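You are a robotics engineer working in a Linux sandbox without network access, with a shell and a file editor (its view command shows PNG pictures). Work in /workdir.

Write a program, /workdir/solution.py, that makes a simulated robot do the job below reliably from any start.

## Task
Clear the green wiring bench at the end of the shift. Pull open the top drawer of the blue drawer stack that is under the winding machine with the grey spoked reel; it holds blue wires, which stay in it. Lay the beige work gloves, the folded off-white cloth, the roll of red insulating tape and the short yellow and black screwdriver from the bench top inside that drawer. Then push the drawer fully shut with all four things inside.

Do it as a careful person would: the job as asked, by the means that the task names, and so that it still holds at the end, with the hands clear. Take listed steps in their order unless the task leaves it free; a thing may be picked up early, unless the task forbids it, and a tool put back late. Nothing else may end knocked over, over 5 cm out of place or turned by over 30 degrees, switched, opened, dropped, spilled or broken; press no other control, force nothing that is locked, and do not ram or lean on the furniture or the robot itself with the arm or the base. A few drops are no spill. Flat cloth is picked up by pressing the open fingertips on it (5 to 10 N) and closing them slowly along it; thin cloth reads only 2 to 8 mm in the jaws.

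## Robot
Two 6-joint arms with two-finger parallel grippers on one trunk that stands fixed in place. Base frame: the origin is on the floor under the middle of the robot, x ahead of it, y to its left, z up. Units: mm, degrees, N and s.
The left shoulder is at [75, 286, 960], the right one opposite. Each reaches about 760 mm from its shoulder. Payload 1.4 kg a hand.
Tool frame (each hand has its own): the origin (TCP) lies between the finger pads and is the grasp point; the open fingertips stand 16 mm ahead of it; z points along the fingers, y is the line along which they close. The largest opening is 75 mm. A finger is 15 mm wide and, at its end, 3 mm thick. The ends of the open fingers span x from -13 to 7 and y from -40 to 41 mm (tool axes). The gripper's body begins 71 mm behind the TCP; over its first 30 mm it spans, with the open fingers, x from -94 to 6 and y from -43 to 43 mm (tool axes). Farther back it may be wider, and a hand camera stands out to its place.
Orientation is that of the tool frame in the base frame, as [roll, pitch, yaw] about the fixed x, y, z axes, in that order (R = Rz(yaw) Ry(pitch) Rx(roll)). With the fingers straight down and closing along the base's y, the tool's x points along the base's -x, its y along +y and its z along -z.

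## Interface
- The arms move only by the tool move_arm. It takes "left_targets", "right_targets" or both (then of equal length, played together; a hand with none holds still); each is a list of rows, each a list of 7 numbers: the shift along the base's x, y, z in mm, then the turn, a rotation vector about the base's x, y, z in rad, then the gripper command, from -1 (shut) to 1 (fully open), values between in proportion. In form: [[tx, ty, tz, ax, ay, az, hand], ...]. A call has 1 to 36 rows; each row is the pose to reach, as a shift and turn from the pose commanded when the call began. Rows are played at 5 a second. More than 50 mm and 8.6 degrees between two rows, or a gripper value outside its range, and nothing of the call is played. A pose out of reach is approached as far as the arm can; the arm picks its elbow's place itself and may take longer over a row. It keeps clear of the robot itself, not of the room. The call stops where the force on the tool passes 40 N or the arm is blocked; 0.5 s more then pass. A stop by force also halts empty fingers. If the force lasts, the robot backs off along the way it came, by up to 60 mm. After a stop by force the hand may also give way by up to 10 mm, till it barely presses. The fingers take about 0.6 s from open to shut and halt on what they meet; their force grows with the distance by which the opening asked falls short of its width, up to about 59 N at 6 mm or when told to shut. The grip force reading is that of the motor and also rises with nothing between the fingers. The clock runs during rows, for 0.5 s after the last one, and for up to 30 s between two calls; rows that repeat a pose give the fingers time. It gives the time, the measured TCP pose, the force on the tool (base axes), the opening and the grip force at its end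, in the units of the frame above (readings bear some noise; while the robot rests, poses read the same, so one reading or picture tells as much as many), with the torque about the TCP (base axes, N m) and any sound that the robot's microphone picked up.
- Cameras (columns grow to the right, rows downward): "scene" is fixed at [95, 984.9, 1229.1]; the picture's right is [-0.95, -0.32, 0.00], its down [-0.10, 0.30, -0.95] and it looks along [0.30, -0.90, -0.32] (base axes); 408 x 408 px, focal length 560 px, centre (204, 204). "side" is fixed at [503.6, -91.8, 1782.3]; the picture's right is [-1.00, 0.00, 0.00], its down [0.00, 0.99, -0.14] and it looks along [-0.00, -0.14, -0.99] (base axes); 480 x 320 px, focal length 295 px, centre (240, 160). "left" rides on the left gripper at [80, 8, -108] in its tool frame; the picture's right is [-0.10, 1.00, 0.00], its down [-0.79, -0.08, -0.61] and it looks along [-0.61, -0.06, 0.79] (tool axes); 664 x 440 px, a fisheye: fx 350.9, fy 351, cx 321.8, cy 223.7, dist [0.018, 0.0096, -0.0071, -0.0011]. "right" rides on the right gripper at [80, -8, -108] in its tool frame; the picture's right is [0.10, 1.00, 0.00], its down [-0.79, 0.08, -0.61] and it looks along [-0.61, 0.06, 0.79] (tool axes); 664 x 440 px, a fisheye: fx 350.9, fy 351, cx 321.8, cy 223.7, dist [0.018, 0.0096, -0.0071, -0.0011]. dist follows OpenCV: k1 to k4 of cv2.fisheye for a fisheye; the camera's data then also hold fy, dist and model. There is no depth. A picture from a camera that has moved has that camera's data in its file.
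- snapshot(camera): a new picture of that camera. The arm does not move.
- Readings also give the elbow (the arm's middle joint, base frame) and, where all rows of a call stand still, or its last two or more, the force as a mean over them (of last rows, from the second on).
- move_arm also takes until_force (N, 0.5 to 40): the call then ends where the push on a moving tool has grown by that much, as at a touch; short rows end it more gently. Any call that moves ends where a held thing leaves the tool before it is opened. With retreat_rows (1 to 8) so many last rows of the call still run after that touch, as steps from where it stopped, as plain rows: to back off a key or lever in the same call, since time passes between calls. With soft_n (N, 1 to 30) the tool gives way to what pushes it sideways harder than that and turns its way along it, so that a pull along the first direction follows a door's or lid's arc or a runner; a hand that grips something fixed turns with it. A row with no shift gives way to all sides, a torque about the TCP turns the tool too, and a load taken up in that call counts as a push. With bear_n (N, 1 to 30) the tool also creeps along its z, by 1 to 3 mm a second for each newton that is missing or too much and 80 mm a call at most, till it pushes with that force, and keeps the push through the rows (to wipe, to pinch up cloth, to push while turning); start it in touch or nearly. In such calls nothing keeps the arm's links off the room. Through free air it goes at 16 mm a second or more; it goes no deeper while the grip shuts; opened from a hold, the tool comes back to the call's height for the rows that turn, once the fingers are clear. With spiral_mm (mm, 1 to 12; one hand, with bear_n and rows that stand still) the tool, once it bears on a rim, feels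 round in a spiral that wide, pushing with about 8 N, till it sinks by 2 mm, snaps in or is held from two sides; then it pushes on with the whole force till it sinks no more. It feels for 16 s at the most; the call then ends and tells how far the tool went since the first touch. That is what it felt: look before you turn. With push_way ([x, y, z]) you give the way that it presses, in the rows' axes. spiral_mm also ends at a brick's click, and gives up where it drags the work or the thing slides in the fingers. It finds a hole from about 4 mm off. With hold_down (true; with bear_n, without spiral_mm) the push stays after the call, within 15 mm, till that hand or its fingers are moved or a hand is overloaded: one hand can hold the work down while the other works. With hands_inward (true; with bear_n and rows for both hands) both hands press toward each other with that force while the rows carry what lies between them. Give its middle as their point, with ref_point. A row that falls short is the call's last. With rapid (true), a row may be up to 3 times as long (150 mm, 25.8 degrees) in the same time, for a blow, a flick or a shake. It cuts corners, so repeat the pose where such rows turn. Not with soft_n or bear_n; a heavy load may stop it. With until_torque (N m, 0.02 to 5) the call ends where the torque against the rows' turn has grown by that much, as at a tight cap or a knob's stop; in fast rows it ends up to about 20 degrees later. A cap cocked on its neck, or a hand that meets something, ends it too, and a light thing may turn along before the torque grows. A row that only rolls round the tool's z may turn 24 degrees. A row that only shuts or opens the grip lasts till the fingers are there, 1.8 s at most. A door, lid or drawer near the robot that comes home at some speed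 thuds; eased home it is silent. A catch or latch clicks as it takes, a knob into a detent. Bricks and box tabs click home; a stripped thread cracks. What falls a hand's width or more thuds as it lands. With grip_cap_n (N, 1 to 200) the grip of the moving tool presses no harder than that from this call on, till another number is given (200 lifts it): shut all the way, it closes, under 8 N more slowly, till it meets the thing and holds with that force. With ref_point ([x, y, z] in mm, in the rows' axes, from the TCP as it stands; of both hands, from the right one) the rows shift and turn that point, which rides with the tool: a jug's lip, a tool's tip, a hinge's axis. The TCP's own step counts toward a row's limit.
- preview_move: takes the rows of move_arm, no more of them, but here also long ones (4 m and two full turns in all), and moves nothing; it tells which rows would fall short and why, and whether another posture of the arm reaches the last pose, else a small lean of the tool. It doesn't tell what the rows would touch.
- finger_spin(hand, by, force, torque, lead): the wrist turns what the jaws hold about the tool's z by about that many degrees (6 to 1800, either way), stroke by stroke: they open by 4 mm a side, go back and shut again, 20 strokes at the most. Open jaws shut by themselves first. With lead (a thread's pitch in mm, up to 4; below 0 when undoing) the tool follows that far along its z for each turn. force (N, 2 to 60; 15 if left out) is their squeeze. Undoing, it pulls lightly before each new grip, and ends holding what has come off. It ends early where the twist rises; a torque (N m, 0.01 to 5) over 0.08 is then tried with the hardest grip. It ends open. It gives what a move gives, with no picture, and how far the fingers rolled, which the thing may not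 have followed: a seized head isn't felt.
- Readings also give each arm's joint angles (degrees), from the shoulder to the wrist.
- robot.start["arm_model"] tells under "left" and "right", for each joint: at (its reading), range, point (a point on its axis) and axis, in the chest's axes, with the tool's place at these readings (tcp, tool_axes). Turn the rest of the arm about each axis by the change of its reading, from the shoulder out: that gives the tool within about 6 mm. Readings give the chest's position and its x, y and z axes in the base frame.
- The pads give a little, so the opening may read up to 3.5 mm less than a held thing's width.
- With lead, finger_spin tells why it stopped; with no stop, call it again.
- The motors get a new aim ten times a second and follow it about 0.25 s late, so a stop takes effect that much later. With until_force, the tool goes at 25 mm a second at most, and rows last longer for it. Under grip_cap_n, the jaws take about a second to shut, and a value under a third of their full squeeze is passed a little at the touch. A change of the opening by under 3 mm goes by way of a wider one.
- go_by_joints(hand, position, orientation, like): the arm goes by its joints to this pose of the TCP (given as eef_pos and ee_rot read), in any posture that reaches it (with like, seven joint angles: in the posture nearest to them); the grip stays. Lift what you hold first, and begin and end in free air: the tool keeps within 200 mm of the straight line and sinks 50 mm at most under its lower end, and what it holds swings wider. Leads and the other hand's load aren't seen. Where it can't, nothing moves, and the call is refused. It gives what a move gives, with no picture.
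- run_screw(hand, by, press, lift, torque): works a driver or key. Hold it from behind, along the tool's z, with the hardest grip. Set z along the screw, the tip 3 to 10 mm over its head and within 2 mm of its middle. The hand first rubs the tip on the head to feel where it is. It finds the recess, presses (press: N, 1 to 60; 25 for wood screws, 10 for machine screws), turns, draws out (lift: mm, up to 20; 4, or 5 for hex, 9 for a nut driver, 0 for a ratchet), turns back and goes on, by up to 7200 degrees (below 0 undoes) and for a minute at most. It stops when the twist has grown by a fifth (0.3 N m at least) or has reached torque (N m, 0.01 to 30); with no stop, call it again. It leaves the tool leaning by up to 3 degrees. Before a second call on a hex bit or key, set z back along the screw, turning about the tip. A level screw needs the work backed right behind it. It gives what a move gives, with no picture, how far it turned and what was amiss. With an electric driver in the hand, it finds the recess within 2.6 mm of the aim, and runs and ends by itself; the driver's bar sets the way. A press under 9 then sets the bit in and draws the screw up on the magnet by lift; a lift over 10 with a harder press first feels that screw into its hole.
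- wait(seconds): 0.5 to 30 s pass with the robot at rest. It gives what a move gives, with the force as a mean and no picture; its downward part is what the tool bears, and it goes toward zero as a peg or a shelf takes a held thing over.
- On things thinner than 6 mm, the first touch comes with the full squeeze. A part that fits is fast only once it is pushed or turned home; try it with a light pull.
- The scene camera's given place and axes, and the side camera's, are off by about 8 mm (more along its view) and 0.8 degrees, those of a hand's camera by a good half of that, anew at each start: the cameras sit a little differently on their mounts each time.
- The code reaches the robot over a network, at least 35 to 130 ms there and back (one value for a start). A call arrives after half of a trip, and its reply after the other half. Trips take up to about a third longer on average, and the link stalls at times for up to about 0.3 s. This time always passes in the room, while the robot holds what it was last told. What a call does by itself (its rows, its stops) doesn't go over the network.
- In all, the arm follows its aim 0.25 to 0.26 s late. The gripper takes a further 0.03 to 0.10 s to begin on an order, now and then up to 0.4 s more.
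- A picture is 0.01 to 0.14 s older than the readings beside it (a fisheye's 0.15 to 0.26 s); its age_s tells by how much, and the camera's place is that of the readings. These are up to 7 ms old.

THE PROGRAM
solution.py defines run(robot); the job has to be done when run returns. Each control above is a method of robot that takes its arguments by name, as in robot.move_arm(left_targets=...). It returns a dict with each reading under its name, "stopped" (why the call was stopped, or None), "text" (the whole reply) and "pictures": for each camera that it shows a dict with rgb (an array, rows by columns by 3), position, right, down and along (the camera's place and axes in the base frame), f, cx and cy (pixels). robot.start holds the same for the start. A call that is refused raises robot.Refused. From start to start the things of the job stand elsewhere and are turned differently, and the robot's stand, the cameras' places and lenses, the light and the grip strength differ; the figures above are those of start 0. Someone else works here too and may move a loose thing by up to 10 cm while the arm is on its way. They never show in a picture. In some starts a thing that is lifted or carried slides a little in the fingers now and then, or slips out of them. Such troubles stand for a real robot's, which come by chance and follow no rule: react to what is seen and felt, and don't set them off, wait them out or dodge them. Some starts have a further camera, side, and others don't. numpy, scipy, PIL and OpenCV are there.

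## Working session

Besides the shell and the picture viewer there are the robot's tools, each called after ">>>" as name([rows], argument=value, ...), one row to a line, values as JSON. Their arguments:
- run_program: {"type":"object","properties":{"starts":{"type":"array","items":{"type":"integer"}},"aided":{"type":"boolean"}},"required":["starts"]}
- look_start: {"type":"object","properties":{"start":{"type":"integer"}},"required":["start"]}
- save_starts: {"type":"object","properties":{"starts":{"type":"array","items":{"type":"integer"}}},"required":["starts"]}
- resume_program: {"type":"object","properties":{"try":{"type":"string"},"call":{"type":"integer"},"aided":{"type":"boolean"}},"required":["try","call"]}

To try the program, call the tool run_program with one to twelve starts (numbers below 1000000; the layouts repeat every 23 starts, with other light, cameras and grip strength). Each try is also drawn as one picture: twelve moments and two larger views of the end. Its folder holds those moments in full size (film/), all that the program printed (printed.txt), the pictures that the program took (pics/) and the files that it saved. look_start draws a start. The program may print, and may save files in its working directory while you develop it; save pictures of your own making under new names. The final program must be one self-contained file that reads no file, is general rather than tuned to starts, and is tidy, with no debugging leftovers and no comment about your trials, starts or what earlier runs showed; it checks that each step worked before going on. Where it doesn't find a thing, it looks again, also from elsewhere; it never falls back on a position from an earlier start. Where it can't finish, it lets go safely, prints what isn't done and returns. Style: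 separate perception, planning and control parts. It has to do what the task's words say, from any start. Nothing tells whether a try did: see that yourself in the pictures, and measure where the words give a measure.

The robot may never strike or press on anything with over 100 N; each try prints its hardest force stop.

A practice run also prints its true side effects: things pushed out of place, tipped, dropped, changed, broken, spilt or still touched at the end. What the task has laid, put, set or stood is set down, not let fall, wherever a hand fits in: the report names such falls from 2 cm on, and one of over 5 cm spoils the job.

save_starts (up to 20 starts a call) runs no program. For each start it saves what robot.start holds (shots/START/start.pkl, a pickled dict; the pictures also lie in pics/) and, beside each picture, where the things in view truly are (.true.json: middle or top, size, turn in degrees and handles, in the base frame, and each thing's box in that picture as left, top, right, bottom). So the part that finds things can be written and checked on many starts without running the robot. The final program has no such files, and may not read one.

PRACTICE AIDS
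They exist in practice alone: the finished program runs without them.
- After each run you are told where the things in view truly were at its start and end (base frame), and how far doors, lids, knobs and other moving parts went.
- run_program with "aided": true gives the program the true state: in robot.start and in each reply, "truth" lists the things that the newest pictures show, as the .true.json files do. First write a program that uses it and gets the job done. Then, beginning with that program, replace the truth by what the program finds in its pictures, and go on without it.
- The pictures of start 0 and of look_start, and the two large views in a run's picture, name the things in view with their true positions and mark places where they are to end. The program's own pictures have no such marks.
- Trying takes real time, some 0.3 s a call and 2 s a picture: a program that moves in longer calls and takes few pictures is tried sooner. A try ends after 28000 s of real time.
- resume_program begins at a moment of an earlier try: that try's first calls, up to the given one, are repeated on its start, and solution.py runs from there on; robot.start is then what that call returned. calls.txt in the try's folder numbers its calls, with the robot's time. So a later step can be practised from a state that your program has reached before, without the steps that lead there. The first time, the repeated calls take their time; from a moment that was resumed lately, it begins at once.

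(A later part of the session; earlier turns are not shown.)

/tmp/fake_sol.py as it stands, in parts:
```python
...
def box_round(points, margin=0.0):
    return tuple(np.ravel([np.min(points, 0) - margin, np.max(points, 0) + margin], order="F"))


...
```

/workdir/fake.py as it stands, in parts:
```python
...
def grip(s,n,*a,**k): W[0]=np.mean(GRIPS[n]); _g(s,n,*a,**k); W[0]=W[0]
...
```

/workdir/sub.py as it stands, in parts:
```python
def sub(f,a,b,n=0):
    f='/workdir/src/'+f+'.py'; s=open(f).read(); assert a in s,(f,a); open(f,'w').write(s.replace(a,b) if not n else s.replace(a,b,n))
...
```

```bash
cd /workdir && cat src/d_control.py && sed -n 1,200p src/e_job.py
```

```text
# =============================================================================
# Control
# =============================================================================

class Hand:
    """One arm with its gripper. Poses are in the bench frame.

    aim is where the tool is told to be, pose where it is: as read, and mended by what its camera has
    found to be amiss with the readings. Of that, the joints' zeros hold everywhere; the remnant holds
    near the last look, and doubt grows to 1 as the hand goes away from there.
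    """
    MAX_ROWS = 36

    def __init__(self, robot, side, base, readings):
        self.robot, self.side, self.base = robot, side, base
        self.arm = Arm(robot.start, side, base)
        self.width = FULL_OPENING
        self.held, self.load, self.least_opening = None, NO_LOAD, 0.0
        self.missed = set()     # what it has failed to grip
        self.zeros_covariance, self.remnant, self.doubt = ZEROS_SPREAD @ ZEROS_SPREAD.T, np.zeros(6), 1.0
        self.note(readings)
        self.aim = self.pose

    def note(self, readings):
        self.read = self.base @ read_tool(readings, self.side)
        self.opening = readings[f"{self.side}_opening"]
        self.force = self.base.R @ readings[f"{self.side}_ft_force"]

    def error(self, pose):
        """The move from the tool's reading to the tool, near a pose."""
        return self.arm.jacobian(pose) @ self.arm.zeros + self.remnant

    @property
    def pose(self):
        return self.read.moved(self.error(self.read))

    @property
    def posture(self):
        return self.arm.posture(self.read) + self.arm.zeros

    @property
    def spread(self):
        """How far the pose may still be off."""
        jacobian = self.arm.jacobian(self.read)
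        return self.doubt * np.linalg.cholesky(jacobian @ self.zeros_covariance @ jacobian.T + REMNANT_SPREAD ** 2)

    def mend(self, error, learn):
        """Take the pose to be off by a further move. A good look from a new place tells of the zeros, too."""
        self.remnant = self.remnant + error
        if learn and self.doubt == 1:
            jacobian = self.arm.jacobian(self.read)
            gain = self.zeros_covariance @ jacobian.T @ np.linalg.inv(self.spread @ self.spread.T)
            self.zeros_covariance -= gain @ jacobian @ self.zeros_covariance
            self.arm.zeros += gain @ self.remnant
            self.remnant -= jacobian @ gain @ self.remnant
        self.aim, self.doubt = self.pose, 0.5

    def play(self, poses, widths=None, **options):
        """Run through poses, a row each."""
        widths = [self.width] * len(poses) if widths is None else widths
        for first in range(0, len(poses), self.MAX_ROWS):
            part, before = slice(first, first + self.MAX_ROWS), self.posture
            start, *goals = (pose.moved(-self.error(pose)) for pose in [self.aim, *poses[part]])
            rows = [[*(goal.p - start.p) @ self.base.R, *turn_vector(goal.R @ start.R.T) @ self.base.R,
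                     2 * width / FULL_OPENING - 1] for goal, width in zip(goals, widths[part])]
            reply = self.robot.move_arm(**{f"{self.side}_targets": np.round(rows, 5).tolist()}, **options)
            self.note(reply)
            self.aim, self.width = poses[part][-1], widths[part][-1]
            self.doubt = min(self.doubt + travel(before, self.posture) / 500, 1.0)
            stopped, short = reply["stopped"], any("out of reach" in key for key in reply)
            if short and self.pose.gap(self.aim)[0] > 40:
                stopped = stopped or "it cannot go that way"
            if stopped or short:
                self.aim = self.pose
            if self.held and self.opening < self.least_opening:
                name, self.held, self.load = self.held, None, NO_LOAD
                raise Setback(f"the {name} slipped from the fingers")
            if stopped:
                raise Setback(f"the {self.side} arm was stopped: {stopped}")

    def along(self, goals, step=20.0, **options):
        """Go in straight lines through some poses."""
        poses = [self.aim]
        for goal in goals:
            start = poses[-1]
            distance, angle = start.gap(goal)
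            count = int(max(distance / step, angle / 0.09)) + 1
            poses += [start.toward(goal, (i + 1) / count) for i in range(count)]
        self.play(poses[1:], **options)

    def shift(self, shift, step=20.0, **options):
        self.along([self.aim.shifted(shift)], step, **options)

    def press(self, way, free, most, due=None, give=5.5, step=7.0):
        """Go along way until the tool stands against something. Returns by how much it is held back, or 0.

        Friction swamps light forces, so a touch is told from how far the tool trails its aim. The
        first stretch is free of touch. Short of the point where the touch is due, it takes more
        to tell one from a joint that sticks.
        """
        self.shift(free * way, 8.0 if free < 60 else 14.0)
        trails, force = [(self.aim.p - self.pose.p) @ way], self.force
        for _ in range(int(np.ceil((most - free) / step))):
            off, goal = self.pose.p - self.aim.p, self.aim.shifted(step * way)
            if not self.held:
                self.aim = self.aim.shifted((off - (off @ way) * way) / 2)
            self.along([goal], 9.0 if step > 5 else 3.0)
            trails.append((self.aim.p - self.pose.p) @ way)
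            held_back, stalls = trails[-1] - min(trails[-4:]), trails[-1] - trails[-2] > 0.7 * step
            early = due is not None and (due - self.pose.p) @ way > 8
            if stalls and held_back > (2.6 * step if early else give) or (force - self.force) @ way > 11:
                return max(held_back, 1.0)
        return 0.0

    def follow(self, route, step=35.0):
        """Go along a route of postures, easing in and out."""
        self.remnant, self.doubt = np.zeros(6), 1.0
        self.aim = self.pose
        f = self.arm.frames(np.vstack([between(a, b, 3.0) for a, b in zip(route, route[1:])]))
        turns = np.linalg.norm(turn_vector(f["R"][1:] @ np.swapaxes(f["R"][:-1], 1, 2)), axis=1)
        shifts = np.linalg.norm(np.diff(f["p"], axis=0), axis=1)
        rows = np.r_[0, np.cumsum(np.maximum(shifts / step, turns / 0.11))]
        speeds = np.ones(int(rows[-1]) + 2)
        speeds[[0, -1]] = 0.5
        marks = np.searchsorted(rows, np.cumsum(speeds) / speeds.sum() * rows[-1]).clip(0, len(rows) - 1)
        self.play([Pose(f["p"][i], f["R"][i]) for i in marks])

    def settle(self, goal, tolerance=1.5, tries=2):
        """Take up what the soft joints leave between the aim and the pose."""
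        for _ in range(tries):
            distance, angle = self.pose.gap(goal)
            if distance < tolerance and angle < 0.02:
                break
            self.aim = self.pose
            self.along([goal])
        self.aim = goal

    def set_width(self, width, rows=2):
        if width != self.width:
            self.play([self.aim] * rows, [width] * rows)

    def grip(self, name, force, rows=5):
        """Shut the fingers on a thing with a force at the most, and check that they hold it."""
        widths = np.linspace(self.width, 0, rows) if rows > 5 else np.zeros(rows)
        self.play([self.aim] * rows, list(widths), grip_cap_n=force)
        self.least_opening, most = GRIPS[name]
        if not self.least_opening < self.opening < most:
            self.missed.add(name)
            raise Setback(f"the fingers did not get the {name}")
        self.held, self.least_opening = name, 0.6 * self.least_opening

    def let_go(self, width):
        self.held, self.load = None, NO_LOAD
        self.set_width(min(width, FULL_OPENING), 3)


def read_tool(reply, side):
    rotation = Rotation.from_euler("xyz", reply[f"{side}_ee_rot"], degrees=True)
    return Pose(np.array(reply[f"{side}_eef_pos"]), rotation.as_matrix())


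class Worker:
    """Both arms and the cameras, with what is known of the bench: how to go about and to look."""

    def __init__(self, robot):
        self.robot, self.eyes = robot, Eyes(robot)
        self.drawn = 0.0        # how far the drawer is out
        self.things = {}        # on the bench, as last seen
        self.laid = {}          # boxes round what lies in the drawer
        self.base, readings = self.find_base()
        self.hands = [Hand(robot, side, self.base, readings) for side in SIDES]
        self.working = self.hands[0]

    def find_base(self):
        """Where the robot stands. If that does not show, the hands are raised and turned for other views."""
        readings, shots = self.robot.start, self.robot.start["pictures"]
        for _ in range(3):
            base = self.eyes.find_base(shots, readings)
            if base:
                return base, readings
            rows = [[0, 0, 10 * i, 0, 0, 0.1 * i, 1] for i in range(1, 5)]
            readings = self.robot.move_arm(left_targets=rows, right_targets=rows)
            shots = {name: self.eyes.shoot(name) for name in shots}
        raise Failure("the bench and its drawers were not found")

    def other(self, hand):
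        return self.hands[hand is self.hands[0]]

    def room(self, hand, without=None, alone=False):
        """The obstacles for a hand; alone, with the other one at rest."""
        other = self.other(hand)
        return Room(self.base, self.drawn, DRAWER + [ROUND_HANDLE] * (without != "handle"),
                    [thing.box for name, thing in self.things.items() if name != without],
                    other.arm.balls(REST[other.side] if alone else other.posture))

    def choose(self, planner, without=None, hands=None):
        """The hand with the best plan and its key poses, or two Nones. The other hand goes to rest."""
        plans = [(hand, planner(self.room(hand, without, alone=True), hand)) for hand in hands or self.hands]
        plans = [(hand, plan) for hand, plan in plans if plan]
        if not plans:
            return None, None
        hand, plan = min(plans, key=lambda pair: pair[1].cost + 0.5 * (pair[0] is not self.working))
        self.rest(self.other(hand))
        self.working = hand
        return hand, plan.poses

    def rest(self, hand):
        if travel(hand.posture, REST[hand.side]) > 60:
            self.working = hand
            self.go(hand, hand.arm.pose(REST[hand.side]))

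    def go(self, hand, *poses):
        """Go through free air by way of some poses."""
        room, route = self.room(hand), [hand.posture]
        for pose in poses:
            leg = find_route(room, hand.arm, route[-1], hand.arm.posture(pose), hand.opening, hand.load)
            if leg is None:
                raise Setback(f"there is no free way for the {hand.side} arm")
            route += leg[1:]
        hand.follow(route)

    def lower(self, hand):
        """Bring what a hand holds down on to the bench, if it is over that, or else into the drawer."""
        ahead = GLOVES_SPAN * hand.pose.R[:, 2] * (hand.held == "gloves")
        x, y, _ = hand.pose.p + ahead / 2
        ground = TOP if y < EDGE - 30 else FLOOR
        if ground == FLOOR:
            hand.shift((np.clip(x, -120, 120) - x) * ALONG)
            hand.shift((box_middle(open_floor(self.drawn))[1] / 2 - y) * OUT)
        height = hand.pose.p[2] - ground
        free = height + ahead[2] - (HANG if hand.held == "cloth" else 40)
        hand.shift(hand.press(-UP, max(free, 7), height, give=8) * UP)

    def back_off(self):
        """Set down whatever the working hand holds, and draw the hand back."""
        hand = self.working
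        if hand.held in THINGS:
            with contextlib.suppress(Setback):
                self.lower(hand)
        hand.let_go(max(hand.opening + 14, 36))
        room = self.room(hand)
        plan = plan_escape(room, hand.arm, hand.pose, hand.opening)
        if plan and room.clearance(hand.arm, hand.posture, hand.opening) < 60:
            hand.play(plan.poses)

    def look(self, hand, drawer_doubt=5.0):
        """Take a picture with a hand's camera, and mend by it the hand's pose and how far the drawer is out."""
        picture = self.eyes.hand_picture(hand.side, self.eyes.shoot(hand.side), hand.pose, hand.opening, hand.spread)
        move, fits = align([picture], borders_of(bench_bodies(self.drawn)), bench_solids(self.drawn),
                           (0, drawer_doubt * (self.drawn > 0), 0))
        if fits.sum() < 20:
            picture.error = np.zeros(6)
        else:
            hand.mend(picture.error, learn=fits.sum() > 130 and not hand.held)
            self.drawn += move[1]
        return picture

    def sight(self, picture, names):
        """Note where a picture shows some things on the bench. Returns the names of those that it shows."""
        found = []
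        for name in names:
            solids = bench_solids(self.drawn)
            solids += [thing.box for other, thing in self.things.items() if other == "gloves" != name]
            thing = find_thing(picture, name, solids)
            if not thing and name in self.things:
                thing = track_thing(picture, self.things[name], solids)
            if thing:
                self.things[name] = thing
                found.append(name)
        return found

    def view(self, area, height, used=None, hands=None, near=None):
        """A picture of a level area, taken away from the used places; its own is added to them."""
        used = [] if used is None else used
        hand, poses = self.choose(lambda room, hand: plan_view(
            room, hand.arm, area, height, hand.posture if near is None else near, used), hands=hands)
        if not hand:
            raise Setback("no hand can get a view")
        used.append(poses[0].p)
        self.go(hand, poses[0])
        hand.set_width(FULL_OPENING)
        return self.look(hand)

    def search_bench(self, *names, rounds=2):
        """Look for things where they last were and then all over the bench. Returns whether all were found."""
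        areas = [box_round(self.things.pop(name).middle[None], 130) for name in names if name in self.things]
        used = []
        for area in areas + rounds * BENCH_AREAS:
            self.sight(self.view(area, TOP, used), [name for name in THINGS if name not in {**self.laid, **self.things}])
            if all(name in self.things for name in names):
                return True
        return False

    def search_drawer(self, name, views):
        """A box round a thing in the drawer, or None if a number of views do not show it."""
        used = []
        for _ in range(views):
            box = find_in_drawer(self.view(open_floor(self.drawn, 30), FLOOR, used), name, self.drawn)
            if box:
                return box
        return None


# =============================================================================
# The job
# =============================================================================

class Job(Worker):
    def __init__(self, robot):
        super().__init__(robot)
        self.taken = set()      # what has left the bench; if it gets lost, it may be anywhere
        self.wires_lead = None  # y of the wires' front in the shut drawer

    def do(self):
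        """Do the job. Returns what is not done."""
        if not self.attempt(self.open_drawer, 4):
            return ["the drawer is not open, and nothing is laid in it"]
        if self.drawn < WIDE:
            self.attempt(self.slide_drawer, 2, PULLS[0])
        self.attempt(lambda: self.search_bench(*THINGS, rounds=1), 2)
        for name in 2 * THINGS:     # one thing may be in the way of another
            if name not in self.laid:
                self.attempt(self.put_away, 8, name)
        missing = [f"not in the drawer: the {name}" for name in THINGS if name not in self.laid]
        if missing or not self.attempt(self.shut_drawer, 4):
            missing.append("the drawer is not shut")
        for hand in self.hands:
            self.attempt(self.rest, 2, hand)
        return missing

    def attempt(self, step, tries, *arguments):
        """Do a step, again after each setback. Returns whether it was done."""
        for _ in range(tries):
            try:
                step(*arguments)
                return True
            except Failure as failure:
                print(failure)
                return False
            except (Setback, self.robot.Refused) as setback:
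                print(setback)
                with contextlib.suppress(Setback):
                    self.back_off()
        return False

    # ---- the drawer

    def take_hold(self, part, planner):
        """Grip the drawer's handle or wall. Returns the hand, and its poses half way and at the end of the move."""
        hand, poses = self.choose(lambda room, hand: planner(room, hand.arm), part)
        if not hand:
            raise Failure(f"the drawer's {part} is out of reach")
        planned = self.drawn
        clear, before, on, half, end, _ = poses
        self.go(hand, clear)
        hand.set_width(handle_opening(before) if part == "handle" else FULL_OPENING)
        self.look(hand)
        hand.along([before.shifted((self.drawn - planned) * OUT)], 12)
        hand.settle(hand.aim, tries=1)
        self.look(hand)
        on = on.shifted((self.drawn - planned) * OUT)
```

```bash
cd /workdir && sed -n 200,480p src/e_job.py
```

```text
        on = on.shifted((self.drawn - planned) * OUT)
        hand.along([on], 8)
        hand.settle(on)
        hand.grip(part, 30)
        return hand, half, end

    @contextlib.contextmanager
    def moving_drawer(self, hand):
        """Keep track of the drawer while a hand moves it; then let go of it and look."""
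        lead = hand.pose.p[1] - self.drawn
        try:
            yield
        finally:
            self.drawn = max(hand.pose.p[1] - lead, AJAR)
        on = hand.pose
        hand.let_go(35)
        hand.settle(on, 4, 1)
        hand.along([on.backed(58)], 15)
        self.look(hand, 10)

    def move_drawer(self, part, planner):
        """Take the drawer to where a plan leads."""
        hand, half, end = self.take_hold(part, planner)
        with self.moving_drawer(hand):
            hand.along([half, end], 14)
            lag = (end.p[1] - hand.pose.p[1]) * OUT
            hand.shift(lag)
            hand.shift(-lag)

    def see_wires(self):
        """Note where the wires are. From then on they tell whether the drawer has gone along with the hand."""
        wires = self.search_drawer("wires", 3)
        if not wires:
            raise Setback("the blue wires do not show in the drawer")
        self.wires_lead = self.wires_lead or wires[3] - self.drawn
        if abs(wires[3] - self.wires_lead - self.drawn) > 35:
            self.drawn = wires[3] - self.wires_lead
        self.laid["wires"] = wires

    def open_drawer(self):
        if self.drawn < PULLS[-1] - 25:
            self.move_drawer("handle", plan_pull)
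        self.see_wires()
        if self.drawn < PULLS[-1] - 25:
            raise Setback("the drawer is not open")

    def slide_drawer(self, goal):
        """Move the open drawer by its wall, where its handle is too close under the robot."""
        if abs(self.drawn - goal) > 25:
            self.move_drawer("wall", lambda room, arm: plan_slide(room, arm, goal))
        self.see_wires()
        if abs(self.drawn - goal) > 25:
            raise Setback("the drawer has not gone along with the hand")

    def shut_drawer(self):
        """Push the drawer in, ease it home until it stands, and see that it is shut."""
        if not any(plan_drawer(self.room(hand, "handle", alone=True), hand.arm) for hand in self.hands):
            self.slide_drawer(PULLS[-1] - 20)
        hand, half, end = self.take_hold("handle", plan_drawer)
        with self.moving_drawer(hand):
            if self.drawn > 80:
                hand.along([half, end.shifted(30 * OUT)], 14)
            left = hand.aim.p[1] - end.p[1]
            pressed = hand.press(-OUT, min(left / 2, 10), left + 50, give=6.5, step=3)
            hand.shift(min(pressed, 5) * OUT)
        if not pressed or self.drawn > 4:
            self.drawn = max(self.drawn, AJAR)
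            raise Setback("the drawer is not fully shut")
        self.drawn = 0.0

    # ---- the things

    def put_away(self, name):
        """Take a thing from the bench, lay it in the drawer, and see that it is there."""
        box = self.search_drawer(name, 1) if name in self.taken else None
        self.taken.discard(name)
        if not box:
            if name not in self.things and not self.search_bench(name):
                self.taken.add(name)
                raise Failure(f"the {name} was not found")
            box = {"gloves": self.lay_gloves, "cloth": self.lay_cloth}.get(name, self.lay_small)(name)
            if not self.search_drawer(name, 3):
                raise Setback(f"the {name} does not show in the drawer")
        self.laid[name] = box

    def lifted(self, name):
        self.taken.add(name)
        return self.things.pop(name)

    def close_in(self, hand, name, width, far, over, on):
        """Come over a thing, following it as it is seen. Returns where the pose on it has got to."""
        planned = self.things[name]
        self.go(hand, far)
        hand.set_width(width, 3)
        for _ in range(2):
            if not self.sight(self.look(hand), [name]):
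                self.search_bench(name)
                raise Setback(f"the {name} is not where it was")
            goal, below = (self.things[name].follow(planned, pose) for pose in (over, on))
            distance, angle = goal.gap(over)
            if distance > 30 or angle > 0.45 or not feasible(self.room(hand, name), hand.arm, below, hand.opening):
                raise Setback(f"the {name} has moved")
            hand.along([goal])
            hand.settle(goal)
        return below

    def drag(self, name, planner):
        """Slide a thing over the bench with the shut fingers, and look where it has got to."""
        hand, poses = self.choose(planner, name)
        if not hand:
            raise Failure(f"the {name} is out of reach")
        far, over, on, end, _ = poses
        hand.press(-UP, HOVER - 14, HOVER + 45, self.close_in(hand, name, 0, far, over, on).p)
        hand.shift(end.p - on.p, 8)
        self.things[name] = replace(self.things[name], pose=self.things[name].pose.shifted(end.p - on.p))
        hand.shift(60 * UP)
        self.search_bench(name)

    def reach(self, name, planner):
        """The hand and the key poses that take a thing from above; it is dragged nearer if need be."""
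        for _ in range(4):
            if name not in self.things:
                raise Setback(f"the {name} is not where it was")
            thing = self.things[name]
            hand, poses = self.choose(lambda room, hand: planner(room, hand.arm, thing), name)
            if hand:
                return hand, poses
            self.drag(name, lambda room, hand: plan_fetch(room, hand.arm, name, thing))
        raise Failure(f"the {name} is out of reach")

    def come_down(self, hand, name, poses):
        """Bring the open fingers down on the bench at a thing. Returns their pose and how far they are pressed."""
        on = self.close_in(hand, name, grasp_opening(self.things[name]), *poses)
        pressed = hand.press(-UP, HOVER - 14, HOVER + 45, on.p)
        if hand.pose.p[2] > on.p[2] + 11:
            raise Setback(f"the fingers did not get down at the {name}")
        return on, pressed

    def deliver(self, hand, step, *arguments):
        """Do a step with what is held; after a setback that leaves it in the fingers, lift it and try again."""
        for _ in range(3):
            try:
                return step(hand, *arguments)
            except Setback as setback:
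                if not hand.held:
                    raise
                print(setback)
                hand.shift(max(TOP + 60 - hand.pose.p[2], 20) * UP, 10)
        return step(hand, *arguments)

    def carry(self, hand, goal):
        """Take what is held to a pose over the drawer, keeping over the bench or the drawer."""
        height = TOP + 40 - min(hand.load[:, 2] - hand.load[:, 3])
        corner = np.array([np.clip(hand.pose.p[0], -170, 170), EDGE - 30, height])
        plan = plan_passage(self.room(hand), hand.arm, hand.posture, hand.arm.posture(goal), corner,
                            hand.opening, hand.load)
        self.go(hand, *(plan.poses if plan else []), goal)
        self.look(hand)
        hand.settle(goal, 4, 1)

    def lay_gloves(self, name):
        def planner(room, hand):
            return plan_gloves(room, hand.arm, self.things[name], self.laid["wires"])

        hand, poses = self.choose(planner, name)
        if hand:
            picture = self.view(self.things[name].box, TOP, hands=[hand], near=hand.arm.posture(poses[0]))
            if not self.sight(picture, [name]) and not self.search_bench(name):
                raise Failure("the gloves were not found")
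        gloves = self.things[name]
        if overhang(gloves)[1] < EDGE + (12 if any(name in hand.missed for hand in self.hands) else 0):
            self.drag(name, lambda room, hand: plan_nudge(room, hand.arm, gloves))
            raise Setback("the gloves had to be drawn to the edge")
        hand, poses = self.choose(planner, name)
        if not hand:
            raise Failure("the gloves are out of reach")
        before, on, lifted, along, out, low, standing, down, back, clear = poses
        self.go(hand, before)
        hand.set_width(62)
        if not still_there(self.look(hand), gloves):
            raise Setback("the gloves have moved")
        hand.settle(before)
        distance = before.gap(on)[0]
        pressed = hand.press(unit(on.p - before.p), distance - 17, distance + 25, on.p, give=3, step=3.5)
        free = hand.pose.p[1] + 1.5 - 18 * on.R[2, 2]      # the lower finger closes up past the bench's edge
        hand.shift(pressed * OUT)
        hand.settle(Pose(np.array([on.p[0], free, on.p[2]]), on.R), tries=3)
        hand.grip(name, 200)
        self.lifted(name)
        hand.shift(25 * UP, 10)
        self.deliver(hand, Hand.along, [lifted, along], 12)
        self.deliver(hand, self.stand_gloves, out, low, standing)
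        start, parts = hand.aim, np.linspace(0, 1, 15)[1:]
        hand.held = None        # they slide from the opening fingers as these go down
        hand.play([start.toward(down, part).shifted(12 * np.sin(np.pi * part) * OUT) for part in parts],
                  list(30 + 36 * parts))
        hand.along([back], 5)
        hand.along([clear])
        x = down.p[0] - on.p[0] + gloves.middle[0]
        return x - 135, x + 130, down.p[1] - 110, down.p[1] + 40, FLOOR, FLOOR + 26

    @staticmethod
    def stand_gloves(hand, out, low, standing):
        """Lower the gloves past the bench's edge until their far side stands on the drawer's floor."""
        for poses in ([out], [low, standing.shifted(20 * UP)]):
            hand.along(poses, 14)
            hand.settle(poses[-1], 6, 1)
        hand.shift(-25 * UP, 7)
        if hand.pose.gap(standing)[0] > 22:
            raise Setback("the gloves did not get down into the drawer")

    def lay_cloth(self, name):
        hand, poses = self.reach(name, plan_pinch)
        grip, _ = self.come_down(hand, name, poses)
        hand.shift(-6 * UP, 5)
        hand.grip(name, 200, rows=12)
        hand.load = np.array([[0, 0, -30, 45.0], [0, 0, -80, 45]])
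        self.lifted(name)
        hand.along([hand.aim.shifted(shift) for shift in (40 * UP, 110 * UP + 10 * OUT, 160 * UP + 50 * OUT)], 12)
        return self.deliver(hand, self.spread, grip)

    def spread(self, hand, grip):
        """Lay the hanging cloth flat in the drawer. Returns a box round it."""
        plan = plan_spread(self.room(hand), hand.arm, grip, self.laid)
        if not plan:
            raise Setback("there is no place for the cloth")
        high, touching, half, down = plan.poses
        self.carry(hand, high)
        hand.along([touching], 15)
        hand.along([half, down], 10)
        hand.let_go(40)
        forward = unit((down.p - touching.p) * [1, 1, 0])
        hand.along([hand.aim.shifted(40 * UP + 10 * forward), half.shifted(130 * UP)], 15)
        return box_round((touching.p + down.p)[None] / 2, 70)

    def lay_small(self, name):
        shunned = {"screwdriver": CORNER, **self.laid} if name == "tape" else dict(self.laid)
        hand, poses = self.reach(name, lambda room, arm, thing: plan_transfer(room, arm, thing, shunned))
        grip, pressed = self.come_down(hand, name, poses)
        hand.shift((pressed + 2) * UP)
        hand.grip(name, 25)
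        hand.load = np.array([[0, 0, -5, 32.0]])
        thing = self.lifted(name)
        hand.shift(60 * UP, 12)
        return self.deliver(hand, self.set_down, thing, grip, shunned)

    def set_down(self, hand, thing, grip, shunned):
        """Set a small thing down in the drawer, away from what is shunned. Returns a box round it."""
        plan = plan_set_down(self.room(hand), hand.arm, thing, grip, shunned)
        if not plan:
            raise Setback(f"there is no place for the {hand.held}")
        over, on = plan.poses
        box = box_round(on.p + (thing.outline - thing.middle) @ (on.R @ grip.R.T).T)
        self.carry(hand, over)
        shunned[hand.held] = box
        depth = over.p[2] - on.p[2]
        pressed = hand.press(-UP, depth - 65, depth + 30, give=8)
        if hand.pose.p[2] > on.p[2] + 55:
            raise Setback(f"the {hand.held} did not get down into the drawer")
        hand.shift(0.7 * pressed * UP)
        hand.let_go(hand.opening + 16)
        hand.shift(40 * UP, 8)
        hand.along([over])
        return box


def run(robot):
    try:
        missing = Job(robot).do()
    except Failure as failure:
        missing = [str(failure)]
    print("Not done: " + "; ".join(missing) if missing else "The bench is cleared and the drawer is shut.")
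```

```bash
cd /workdir && cat fake.py f.sed lg.sh && cat src/x_dev.py
```

```text
"""kinematic stand-in for the robot and the cameras, to try the planning offline"""
import sys,pickle,copy,types,os
os.system('sh mk.sh src/x_dev.py; cp solution.py /tmp/fake_sol.py') if len(sys.argv)<4 else 0
exec(open('/tmp/fake_sol.py').read())
from tab import truth
class Fake:
    class Refused(Exception): pass
    def __init__(s,n):
        s.start=pickle.load(open(f'shots/{n}/start.pkl','rb')); s.start['truth']=list(truth(n).values())
        s.r={k:v for k,v in s.start.items() if k.startswith(('left_','right_','clock'))}; s.r['stopped']=None
    def move_arm(s,**k):
        side='left' if 'left_targets' in k else 'right'; rows=np.array(k[side+'_targets'])
        assert len(rows)<=36 and np.linalg.norm(np.diff(np.vstack([np.zeros(7),rows])[:,:3],axis=0),axis=1).max()<=50
        Rs=Rotation.from_rotvec(np.vstack([np.zeros(7),rows])[:,3:6]); assert (Rs[1:]*Rs[:-1].inv()).magnitude().max()<0.15
        P=read_tool(s.r,side); row=rows[-1].copy()
        s.r=dict(s.r); s.r[side+'_eef_pos']=P.p+row[:3]; s.r[side+'_ee_rot']=Rotation.from_matrix(turn(row[3:6])@P.R).as_euler('xyz',degrees=True)
        s.r[side+'_opening']=max((row[6]+1)*37.5,W[0]); s.r['clock']+=len(rows)*.2+.5
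        return s.r
W=[0]; PL={}; MOD=eval(sys.argv[2]) if len(sys.argv)>2 else {}
Eyes.__init__=lambda s,r:None
def fb(s):
    B=s.robot.base; PL.clear()
    for n in THINGS: PL[n]=tplace(T(s.robot.truth.values(),n),B,n)+MOD.get(n,0)
    return B,s.robot.start
Worker.find_base=fb
Job.see_wires=lambda s:s.laid.update(wires=s.search_drawer('wires',3))
Worker.look=lambda s,h,*a:None
def sight(s,p,names):
    for n in names: s.things[n]=Thing(level_pose([*PL[n][:2],TOP],PL[n][2]),SHAPES[n][0])
    return list(names)
Worker.sight=sight
still_there=lambda *a:True
find_in_drawer=lambda p,n,d:(-142,142,d-212,d-106,FLOOR,611)
def press(s,way,free,most,*a,**k):
    d=35 if way[2]<-.9 else free+25
    if way[2]<-.9 and s.held: d=most-30
    s.shift(d*way); s.shift(5*way); return 5.0
Hand.press=press
_g=Hand.grip
def grip(s,n,*a,**k): W[0]=np.mean(GRIPS[n]); _g(s,n,*a,**k); W[0]=W[0]
Hand.grip=grip
_l=Hand.let_go
def lg(s,w): W[0]=0; _l(s,w)
Hand.let_go=lg
_sb=Job.search_bench
def sb(s,n,*a,**k):
    if n in s.things: PL[n][:2]=s.things[n].middle[:2]; print('   now at',PL[n])
    return _sb(s,n,*a,**k)
Job.search_bench=sb
if __name__=='__main__':
    import io
    for n in eval(sys.argv[1]):
        f=io.StringIO(); t0=time.time(); W[0]=0
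        with contextlib.redirect_stdout(f):
            try: spy=Spy(Fake(n)); _run(spy); print('clock %.0f'%spy.last['clock'])
            except Exception as e: print('   ERR',repr(e),traceback.format_exc().splitlines()[-6:-1])
        open(f'/tmp/fake{n}.txt','w').write(f.getvalue())
        L=[l.strip() for l in f.getvalue().splitlines() if not l.startswith(('  #','==','--','base','    grip','   laid'))]
        print(n,'%.0fs'%(time.time()-t0),' | '.join(l.split(' [')[0].replace('plan_','')+(' ['+l.split(' [')[1] if l.startswith(('plan_set','plan_spr','now')) else '') for l in L),flush=True)
s/The bench is cleared and the drawer is shut./OK/; s/\. / /g; s/  */ /g; s/set_down/sd/g; s/drawer/dr/g; s/gloves/gl/g
# lg.sh RUN [from,to] [all]
d=runs/$1; f=$d/log.txt; [ -f $f ] || f=$d/printed.txt
if [ -n "$3" ]; then cat -n $f; else cat -n $f | grep -v "^ *[0-9]*.  #"; fi | awk -v r="${2:-1,99999}" 'BEGIN{split(r,a,",")} $1>=a[1]&&$1<=a[2]' | sed 's/\t/ /; s/  */ /g; s/\. / /g; s/\.\]/]/g; s/\[ /[/g' | cut -c1-${4:-170}


import pickle, time, traceback
np.set_printoptions(precision=1, suppress=True, linewidth=220)
REC=[]
def T(truth,name):
    for t in truth or []:
        if name in t['name'] and 'centre' in t: return t
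def true_base(truth):
    D=T(truth,'drawer'); a=unit(D['axis']); h=np.array(D['handles'][0])-a*D['now']; h[2]=0
    return Pose(h,np.array([[a[1],-a[0],0],a,UP]).T).inverse()
def tplace(t,B,n):
    c=B.out(t['centre'])
    if n=='screwdriver': ax=unit((c-B.out(t['handles'][0]))*[1,1,0]); return np.r_[(c-22*ax)[:2],bearing(ax)]
    if n=='cloth': o=B.out(t['corners']); return np.r_[c[:2],bearing(o[1]-o[0])]
    return np.r_[c[:2],bearing(B.R@heading(np.radians(t['yaw']))) if n=='gloves' else 0]
class Spy:
    """logs calls and records pictures"""
    def __init__(s,robot):
        s.r=robot; s.start=robot.start; s.Refused=robot.Refused; s.last=robot.start; s.n=0; s.job=None
        s.truth={}; s.keep(robot.start); s.base=true_base(s.truth.values()) if T(s.truth.values(),'drawer') else None
    def keep(s,r):
        for t in r.get('truth') or []:
            if 'centre' in t: s.truth[t['name']]=t
        s.wires=[t for t in r.get('truth') or [] if t['name']=='motor wire' and t['centre'][2]<700] or getattr(s,'wires',[])
    def move_arm(s,**k):
        r=s.r.move_arm(**k); s.last=r; s.n+=1; s.keep(r)
        side='left' if 'left_targets' in k else 'right'; B=s.job.base
        rows=k[side+'_targets']; p=B@read_tool(r,side)
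        F=np.array(r.get(side+'_mean force',r[side+'_ft_force']))
        ex=[a+':'+str(b)[:60] for a,b in r.items() if not a.startswith(('left_','right_','chest')) and a not in ('text','truth','pictures','clock','stopped','stops so far') and "allow" not in a and "stopped" not in a]
        print(f"{'!' if r['stopped'] or ex else ' '} #{s.n} {r['clock']:.0f}s {side[0]} n{len(rows)} d={B.R@rows[-1][:3]} p={p.p} F={B.R@F} o={r[side+'_opening']} g={r[side+'_grasp_force']:.0f}",(r["stopped"] or "")[:90],*ex)
        return r
    def snapshot(s,camera):
        r=s.r.snapshot(camera=camera); s.n+=1; s.keep(r); s.shot=r
        return r
    def __getattr__(s,k): return getattr(s.r,k)
def show(spy,name):
    t=T(spy.truth.values(),name); B=spy.base
    if not t or not B: return ''
    if name=='cloth': return f"true {B.out(t['centre'])} top {t['top_z']} open {t['lies_open']}"
    return f"true {B.out(t['centre'])} tilt {t['tilt']} {t['foot_top_z']}"
def wrapm(cls,name,after=None,before=None):
    f=getattr(cls,name)
    def g(self,*a,**k):
        if before: before(self,*a,**k)
        r=f(self,*a,**k)
        if after: after(self,r,*a,**k)
        return r
    setattr(cls,name,g)
def _look_before(self,hand,*a): self._pre=(hand.pose,hand.doubt,self.drawn)
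def _look(self,p,hand,*a):
    spy=self.robot; D=T(spy.truth.values(),'drawer')
    REC.append(dict(n=spy.n,cam=hand.side,pic=spy.shot['pictures'][hand.side],truth=list(spy.truth.values()),tool=self._pre[0],doubt=self._pre[1],drawn=self._pre[2],opening=hand.opening,things={k:(t.pose.p,t.pose.R) for k,t in self.things.items()},error=p.error,held=hand.held))
    REC[-1]['tool']=(self._pre[0].p,self._pre[0].R); REC[-1]['read']=(hand.read.p,hand.read.R); REC[-1]['zeros']=hand.arm.zeros.copy()
    print(f"  look {len(REC)-1} #{spy.n} {hand.side[0]} at {hand.pose.p.round()} fits {FITS[0]} d {np.degrees(p.error[:3])} {p.error[3:]} sum {np.degrees(hand.error(hand.read)[:3])} {hand.error(hand.read)[3:]} drawn {self.drawn:.1f}",D['now'] if D else '')
def _sight(self,found,p,names):
    spy=self.robot; out=''
    for n in found:
        th=self.things[n]; me=np.r_[th.middle[:2],bearing(th.axis)]; out+=f' {n} ({me[0]:.0f} {me[1]:.0f} {np.degrees(me[2]):.0f})'
        t=T(spy.truth.values(),n)
        if t and spy.base: e=me-tplace(t,spy.base,n); out+=' e(%.0f %.0f %.0f)'%(e[0],e[1],np.degrees(wrap(e[2],th.shape.symmetry or 1e-9)))
    print('    sight',out,'' if len(names)>1 or found else 'NOT '+names[0])
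wrapm(Worker,'look',_look,_look_before); wrapm(Worker,'sight',_sight)
wrapm(Hand,'press',lambda s,r,*a,**k:print('    press','%.1f'%r,s.pose.p,'aim',s.aim.p))
wrapm(Hand,'grip',lambda s,r,n,*a,**k:print('    grip',n,s.opening))
wrapm(Job,'put_away',lambda s,r,n:print('   laid',n,np.round(s.laid[n][:4]),show(s.robot,n)),lambda s,n:print('==',n,'#%d'%s.robot.n,s.robot.last['clock']))
for _n in ('open_drawer','slide_drawer','shut_drawer','drag','search_bench','search_drawer'): wrapm(Job,_n,None,lambda s,*a,_n=_n,**k:print('--',_n,*a[:1],'#%d'%s.robot.n))
FITS=[0]
def _logf(name,fmt):
    f=globals()[name]
    def g(*a,**k):
        r=f(*a,**k); fmt(r,*a); return r
    globals()[name]=g
_logf('align',lambda r,*a:FITS.__setitem__(0,r[1]))
def _area(p,n,d):
    return top_view(p,TELLTALES[n][0],np.add(open_floor(d,12)[:4],(0,0,-50,0)),FLOOR+12,bench_solids(d))[1].sum()*16
SPY=[]
def _wires():
    s=SPY[0]; D=T(s.truth.values(),'drawer')
    return ' '.join('(%.0f %.0f t%.0f)'%(*(s.base.out(t['centre'])-D['now']*OUT)[:2],t['tilt']) for t in s.wires) if s.base else ''
_logf('find_in_drawer',lambda r,p,n,d:print('    in drawer',n,p and _area(p,n,d),r and np.round(r[:4]),_wires()))
_logf('still_there',lambda r,*a:print('    still',r))
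DEPTH=[0]
def _plan(name):
    f=globals()[name]
    def g(room,arm,*a,**k):
        DEPTH[0]+=1; r=f(room,arm,*a,**k); DEPTH[0]-=1
        if r and not DEPTH[0]: print('   ',name,'%.1f'%r.cost,'s%.0f'%min(arm.postures(P.p,P.R)[1] for P in r.poses),np.r_[r.poses[-1].p.round(),round(90-abs(np.degrees(wrap(bearing(r.poses[-1].R[:,1])+np.pi/2,np.pi))))],np.degrees(arm.posture(r.poses[-1])).round())
        return r
    globals()[name]=g
for _n in ('plan_pull','plan_slide','plan_drawer','plan_gloves','plan_transfer','plan_pinch','plan_drag','plan_set_down','plan_spread'): _plan(_n)
_init=Worker.__init__
def _init2(self,robot):
    robot.job=self; SPY[:]=[robot]; _init(self,robot); print('base',self.base.p,np.degrees(bearing(self.base.R[:,0])).round(1),robot.base and robot.base.p)
Worker.__init__=_init2
_run=run
def run(robot):
    spy=Spy(robot); pickle.dump(robot.start,open('start.pkl','wb'))
    with open('log.txt','w') as f, contextlib.redirect_stdout(f):
        try: _run(spy); print('clock',spy.last['clock'],'calls',spy.n)
        except Exception: print(traceback.format_exc())
        finally: pickle.dump(REC,open('rec.pkl','wb'))
    print(*[l for l in open('log.txt') if l[0] not in ' -=b'][-14:],sep='')
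```

```bash
cd /workdir && cp -r src src_020 && python - <<'E'
from sub import *
sub('src/e_job.py',"box = box_round(on.p + (thing.outline - thing.middle) @ (on.R @ grip.R.T).T)","box = box_round(on.p + (thing.outline - thing.middle) @ (on.R @ grip.R.T).T, -6)")
E
cat sub.py; python fake.py "[]"; (OMP_NUM_THREADS=1 python fake.py "[0,6,9]" "{}" x | sed -f f.sed > /tmp/f1.txt &  OMP_NUM_THREADS=1 python fake.py "[11,12,19]" "{}" x | sed -f f.sed > /tmp/f2.txt; wait); cat /tmp/f1.txt /tmp/f2.txt | cut -c1-900
```

```text
def sub(f,a,b,n=0):
    f='/workdir/src/'+f+'.py'; s=open(f).read(); assert a in s,(f,a); open(f,'w').write(s.replace(a,b) if not n else s.replace(a,b,n))
def cut(f,a,b,new):
    f='/workdir/src/'+f+'.py'; s=open(f).read(); i=s.index(a); j=s.index(b,i+1) if b else len(s); open(f,'w').write(s[:i]+new+s[j:])
0 23s pull 0.7 s49 | pull 7.7 s47 | gl 1.2 s66 | gl 1.2 s66 | pinch 1.8 s68 | spread 2.9 s45 [-41 100 656 5.] | drag 3.8 s36 | now at [-86.6 -79.7 0 ] | transfer 3.2 s49 | sd 2.9 s43 [-110 105 622 15.] | transfer 18.1 s209 | sd 17.1 s46 [-110 45 628 15.] | dr 0.7 s69 | dr 0.7 s69 | dr 10.6 s44 | OK | clock 212
6 20s pull 0.6 s48 | pull 4.5 s51 | gl 1.1 s60 | gl 1.1 s60 | pinch 2.7 s36 | spread 3.0 s50 [-56 100 656 8.] | drag 15.8 s7 | now at [-118 -94.6 0 ] | transfer 5.2 s44 | sd 4.8 s36 [-130 105 622 0.] | transfer 14.8 s171 | sd 14.3 s27 [-10 75 630 60.] | dr 1.6 s55 | dr 1.6 s55 | dr 5.2 s51 | OK | clock 217
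9 20s pull 0.6 s49 | pull 4.5 s51 | gl 1.1 s60 | gl 1.1 s60 | pinch 2.7 s36 | spread 3.0 s50 [-56 100 656 8.] | drag 7.5 s28 | now at [-117.6 -99 0 ] | transfer 5.4 s42 | sd 4.8 s36 [-130 105 622 0.] | transfer 14.1 s212 | sd 14.0 s31 [-10 75 628 60.] | dr 1.6 s55 | dr 1.6 s55 | dr 5.2 s51 | OK | clock 213
11 18s pull 0.6 s49 | pull 4.5 s51 | gl 1.1 s60 | gl 1.1 s60 | pinch 2.8 s47 | spread 3.0 s50 [-56 100 656 8.] | drag 6.8 s34 | now at [-114.7 -76.4 0 ] | transfer 4.8 s50 | sd 4.5 s36 [-130 105 622 0.] | transfer 11.8 s156 | sd 11.7 s39 [-30 90 628 45.] | dr 1.6 s55 | dr 1.6 s55 | dr 5.2 s51 | OK | clock 214
12 34s pull 0.3 s46 | pull 13.4 s20 | gl 1.4 s59 | gl 1.4 s59 | pinch 1.9 s50 | spread 4.7 s40 [-86 100 656 5.] | drag 5.1 s38 | now at [-134.1 -86.1 0 ] | drag 1.2 s47 | now at [-174.1 -86.1 0 ] | transfer 11.0 s48 | sd 7.2 s23 [-170 120 628 90.] | transfer 16.2 s238 | sd 16.0 s24 [-90 45 628 30.] | dr 0.4 s72 | dr 0.4 s72 | OK | clock 233
19 24s pull 0.7 s49 | pull 7.7 s47 | gl 1.2 s66 | gl 1.2 s66 | pinch 1.8 s68 | spread 2.9 s45 [-41 100 656 5.] | drag 5.7 s33 | now at [-78.5 -73 0 ] | transfer 3.3 s44 | sd 2.9 s44 [-110 105 622 15.] | transfer 15.6 s191 | sd 15.0 s21 [-10 60 628 45.] | dr 0.7 s69 | dr 0.7 s69 | dr 10.6 s44 | OK | clock 213Traceback (most recent call last):
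  File "<stdin>", line 2, in <module>
  File "/workdir/sub.py", line 2, in sub
    f='/workdir/src/'+f+'.py'; s=open(f).read(); assert a in s,(f,a); open(f,'w').write(s.replace(a,b) if not n else s.replace(a,b,n))
                                 ~~~~^^^
FileNotFoundError: [Errno 2] No such file or directory: '/workdir/src/src/e_job.py.py'
```

```bash
cd /workdir && python - <<'E'
from sub import *
sub('e_job',"box = box_round(on.p + (thing.outline - thing.middle) @ (on.R @ grip.R.T).T)","box = box_round(on.p + (thing.outline - thing.middle) @ (on.R @ grip.R.T).T, -6)")
E
python fake.py "[]"; (OMP_NUM_THREADS=1 python fake.py "[0,6,9]" "{}" x | sed -f f.sed > /tmp/f1.txt &  OMP_NUM_THREADS=1 python fake.py "[11,12,19]" "{}" x | sed -f f.sed > /tmp/f2.txt; wait); cat /tmp/f1.txt /tmp/f2.txt | sed 's/.*spread/spread/' | cut -c1-300; grep -n "SHAPES" -A12 src/b3_things.py | head -60; grep base /tmp/fake{0,6,9,11,12,19}.txt
```

```text
spread 2.9 s45 [-41 100 656 5.] | drag 3.8 s36 | now at [-86.6 -79.7 0 ] | transfer 3.2 s49 | sd 2.9 s43 [-110 105 622 15.] | transfer 13.1 s256 | sd 7.0 s42 [-130 30 633 15.] | dr 0.7 s69 | dr 0.7 s69 | dr 10.6 s44 | OK | clock 212
spread 3.0 s50 [-56 100 656 8.] | drag 15.8 s7 | now at [-118 -94.6 0 ] | transfer 5.2 s44 | sd 4.8 s36 [-130 105 622 0.] | transfer 14.2 s141 | sd 14.1 s33 [-70 90 628 30.] | dr 1.6 s55 | dr 1.6 s55 | dr 5.2 s51 | OK | clock 217
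spread 3.0 s50 [-56 100 656 8.] | drag 7.5 s28 | now at [-117.6 -99 0 ] | transfer 5.4 s42 | sd 4.8 s36 [-130 105 622 0.] | transfer 14.1 s212 | sd 14.0 s53 [-70 90 628 30.] | dr 1.6 s55 | dr 1.6 s55 | dr 5.2 s51 | OK | clock 213
spread 3.0 s50 [-56 100 656 8.] | drag 6.8 s34 | now at [-114.7 -76.4 0 ] | transfer 4.8 s50 | sd 4.5 s36 [-130 105 622 0.] | transfer 10.0 s192 | sd 9.7 s41 [-110 60 622 15.] | dr 1.6 s55 | dr 1.6 s55 | dr 5.2 s51 | OK | clock 214
spread 4.7 s40 [-86 100 656 5.] | drag 5.1 s38 | now at [-134.1 -86.1 0 ] | drag 1.2 s47 | now at [-174.1 -86.1 0 ] | transfer 11.0 s48 | sd 7.2 s23 [-170 120 628 90.] | transfer 16.2 s238 | sd 14.6 s42 [-110 30 628 30.] | dr 0.4 s72 | dr 0.4 s72 | OK | clock 232
spread 2.9 s45 [-41 100 656 5.] | drag 5.7 s33 | now at [-78.5 -73 0 ] | transfer 3.3 s44 | sd 2.9 s44 [-110 105 622 15.] | transfer 7.5 s184 | sd 7.0 s24 [-170 60 632 90.] | dr 0.7 s69 | dr 0.7 s69 | dr 10.6 s44 | OK | clock 215
128:SHAPES = {"gloves": [gloves_shape()], "tape": [tape_shape()], "screwdriver": [screwdriver_shape()],
129-          "cloth": [cloth_shape(*size) for size in ((130, 130), (130, 80), (90, 90), (190, 130), (255, 130))]}
130-
131-
132-def top_view(picture, material, area, height, solids):
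133-    """A grid of points on a level area, and where the picture shows a material on them."""
134-    points = level_grid(area, height, GRID)
135-    shown = picture.look_up(material, points) > 0.5
136-    shown &= unit(picture.pose.p - points)[..., 2] > 0.3
137-    shown[shown] = ~hidden(points[shown], picture.pose.p, solids)
138-    return points, shown
139-
140-
--
180:    for shape, least_shown in zip(SHAPES[name], itertools.chain([0.8], itertools.repeat(0.96))):
181-        points, mask = top_view(picture, shape.parts[0][0], WORK_AREA, TOP + shape.height / 2, solids)
182-        size = np.linalg.norm(shape.corners, axis=1).max()
183-        density = ndimage.gaussian_filter(mask.astype(float), size / 3 / GRID)
184-        peaks = (density == ndimage.maximum_filter(density, int(size / GRID))) & (density > LEAST_DENSITY[name])
185-        offsets, turns = np.linspace(-0.6, 0.6, 9) * size, np.arange(0, shape.symmetry + 0.01, 0.3)
186-        fits = [fit_thing(picture, shape, np.stack(grid(x + offsets, y + offsets, some), -1), solids)
187-                for x, y, _ in points[peaks][np.argsort(-density[peaks])][:3]
188-                for some in np.array_split(turns, len(turns) // 7 + 1)]
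189-        thing, match, shown = max(fits, key=lambda fit: fit[1], default=(None, 0, 0))
190-        if match > GOOD_MATCH:
191-            return thing if shown > least_shown else None
192-    return None
/tmp/fake0.txt:base [-439.8  431.3    0. ] -45.0 [-439.8  431.3    0. ]
/tmp/fake6.txt:base [-439.8  480.8    0. ] -45.0 [-439.8  480.8    0. ]
/tmp/fake9.txt:base [-439.8  480.8    0. ] -45.0 [-439.8  480.8    0. ]
/tmp/fake11.txt:base [-439.8  480.8    0. ] -45.0 [-439.8  480.8    0. ]
/tmp/fake12.txt:base [-490.   430.6    0. ] -45.0 [-490.   430.6    0. ]
/tmp/fake19.txt:base [-439.8  431.3    0. ] -45.0 [-439.8  431.3    0. ]
```

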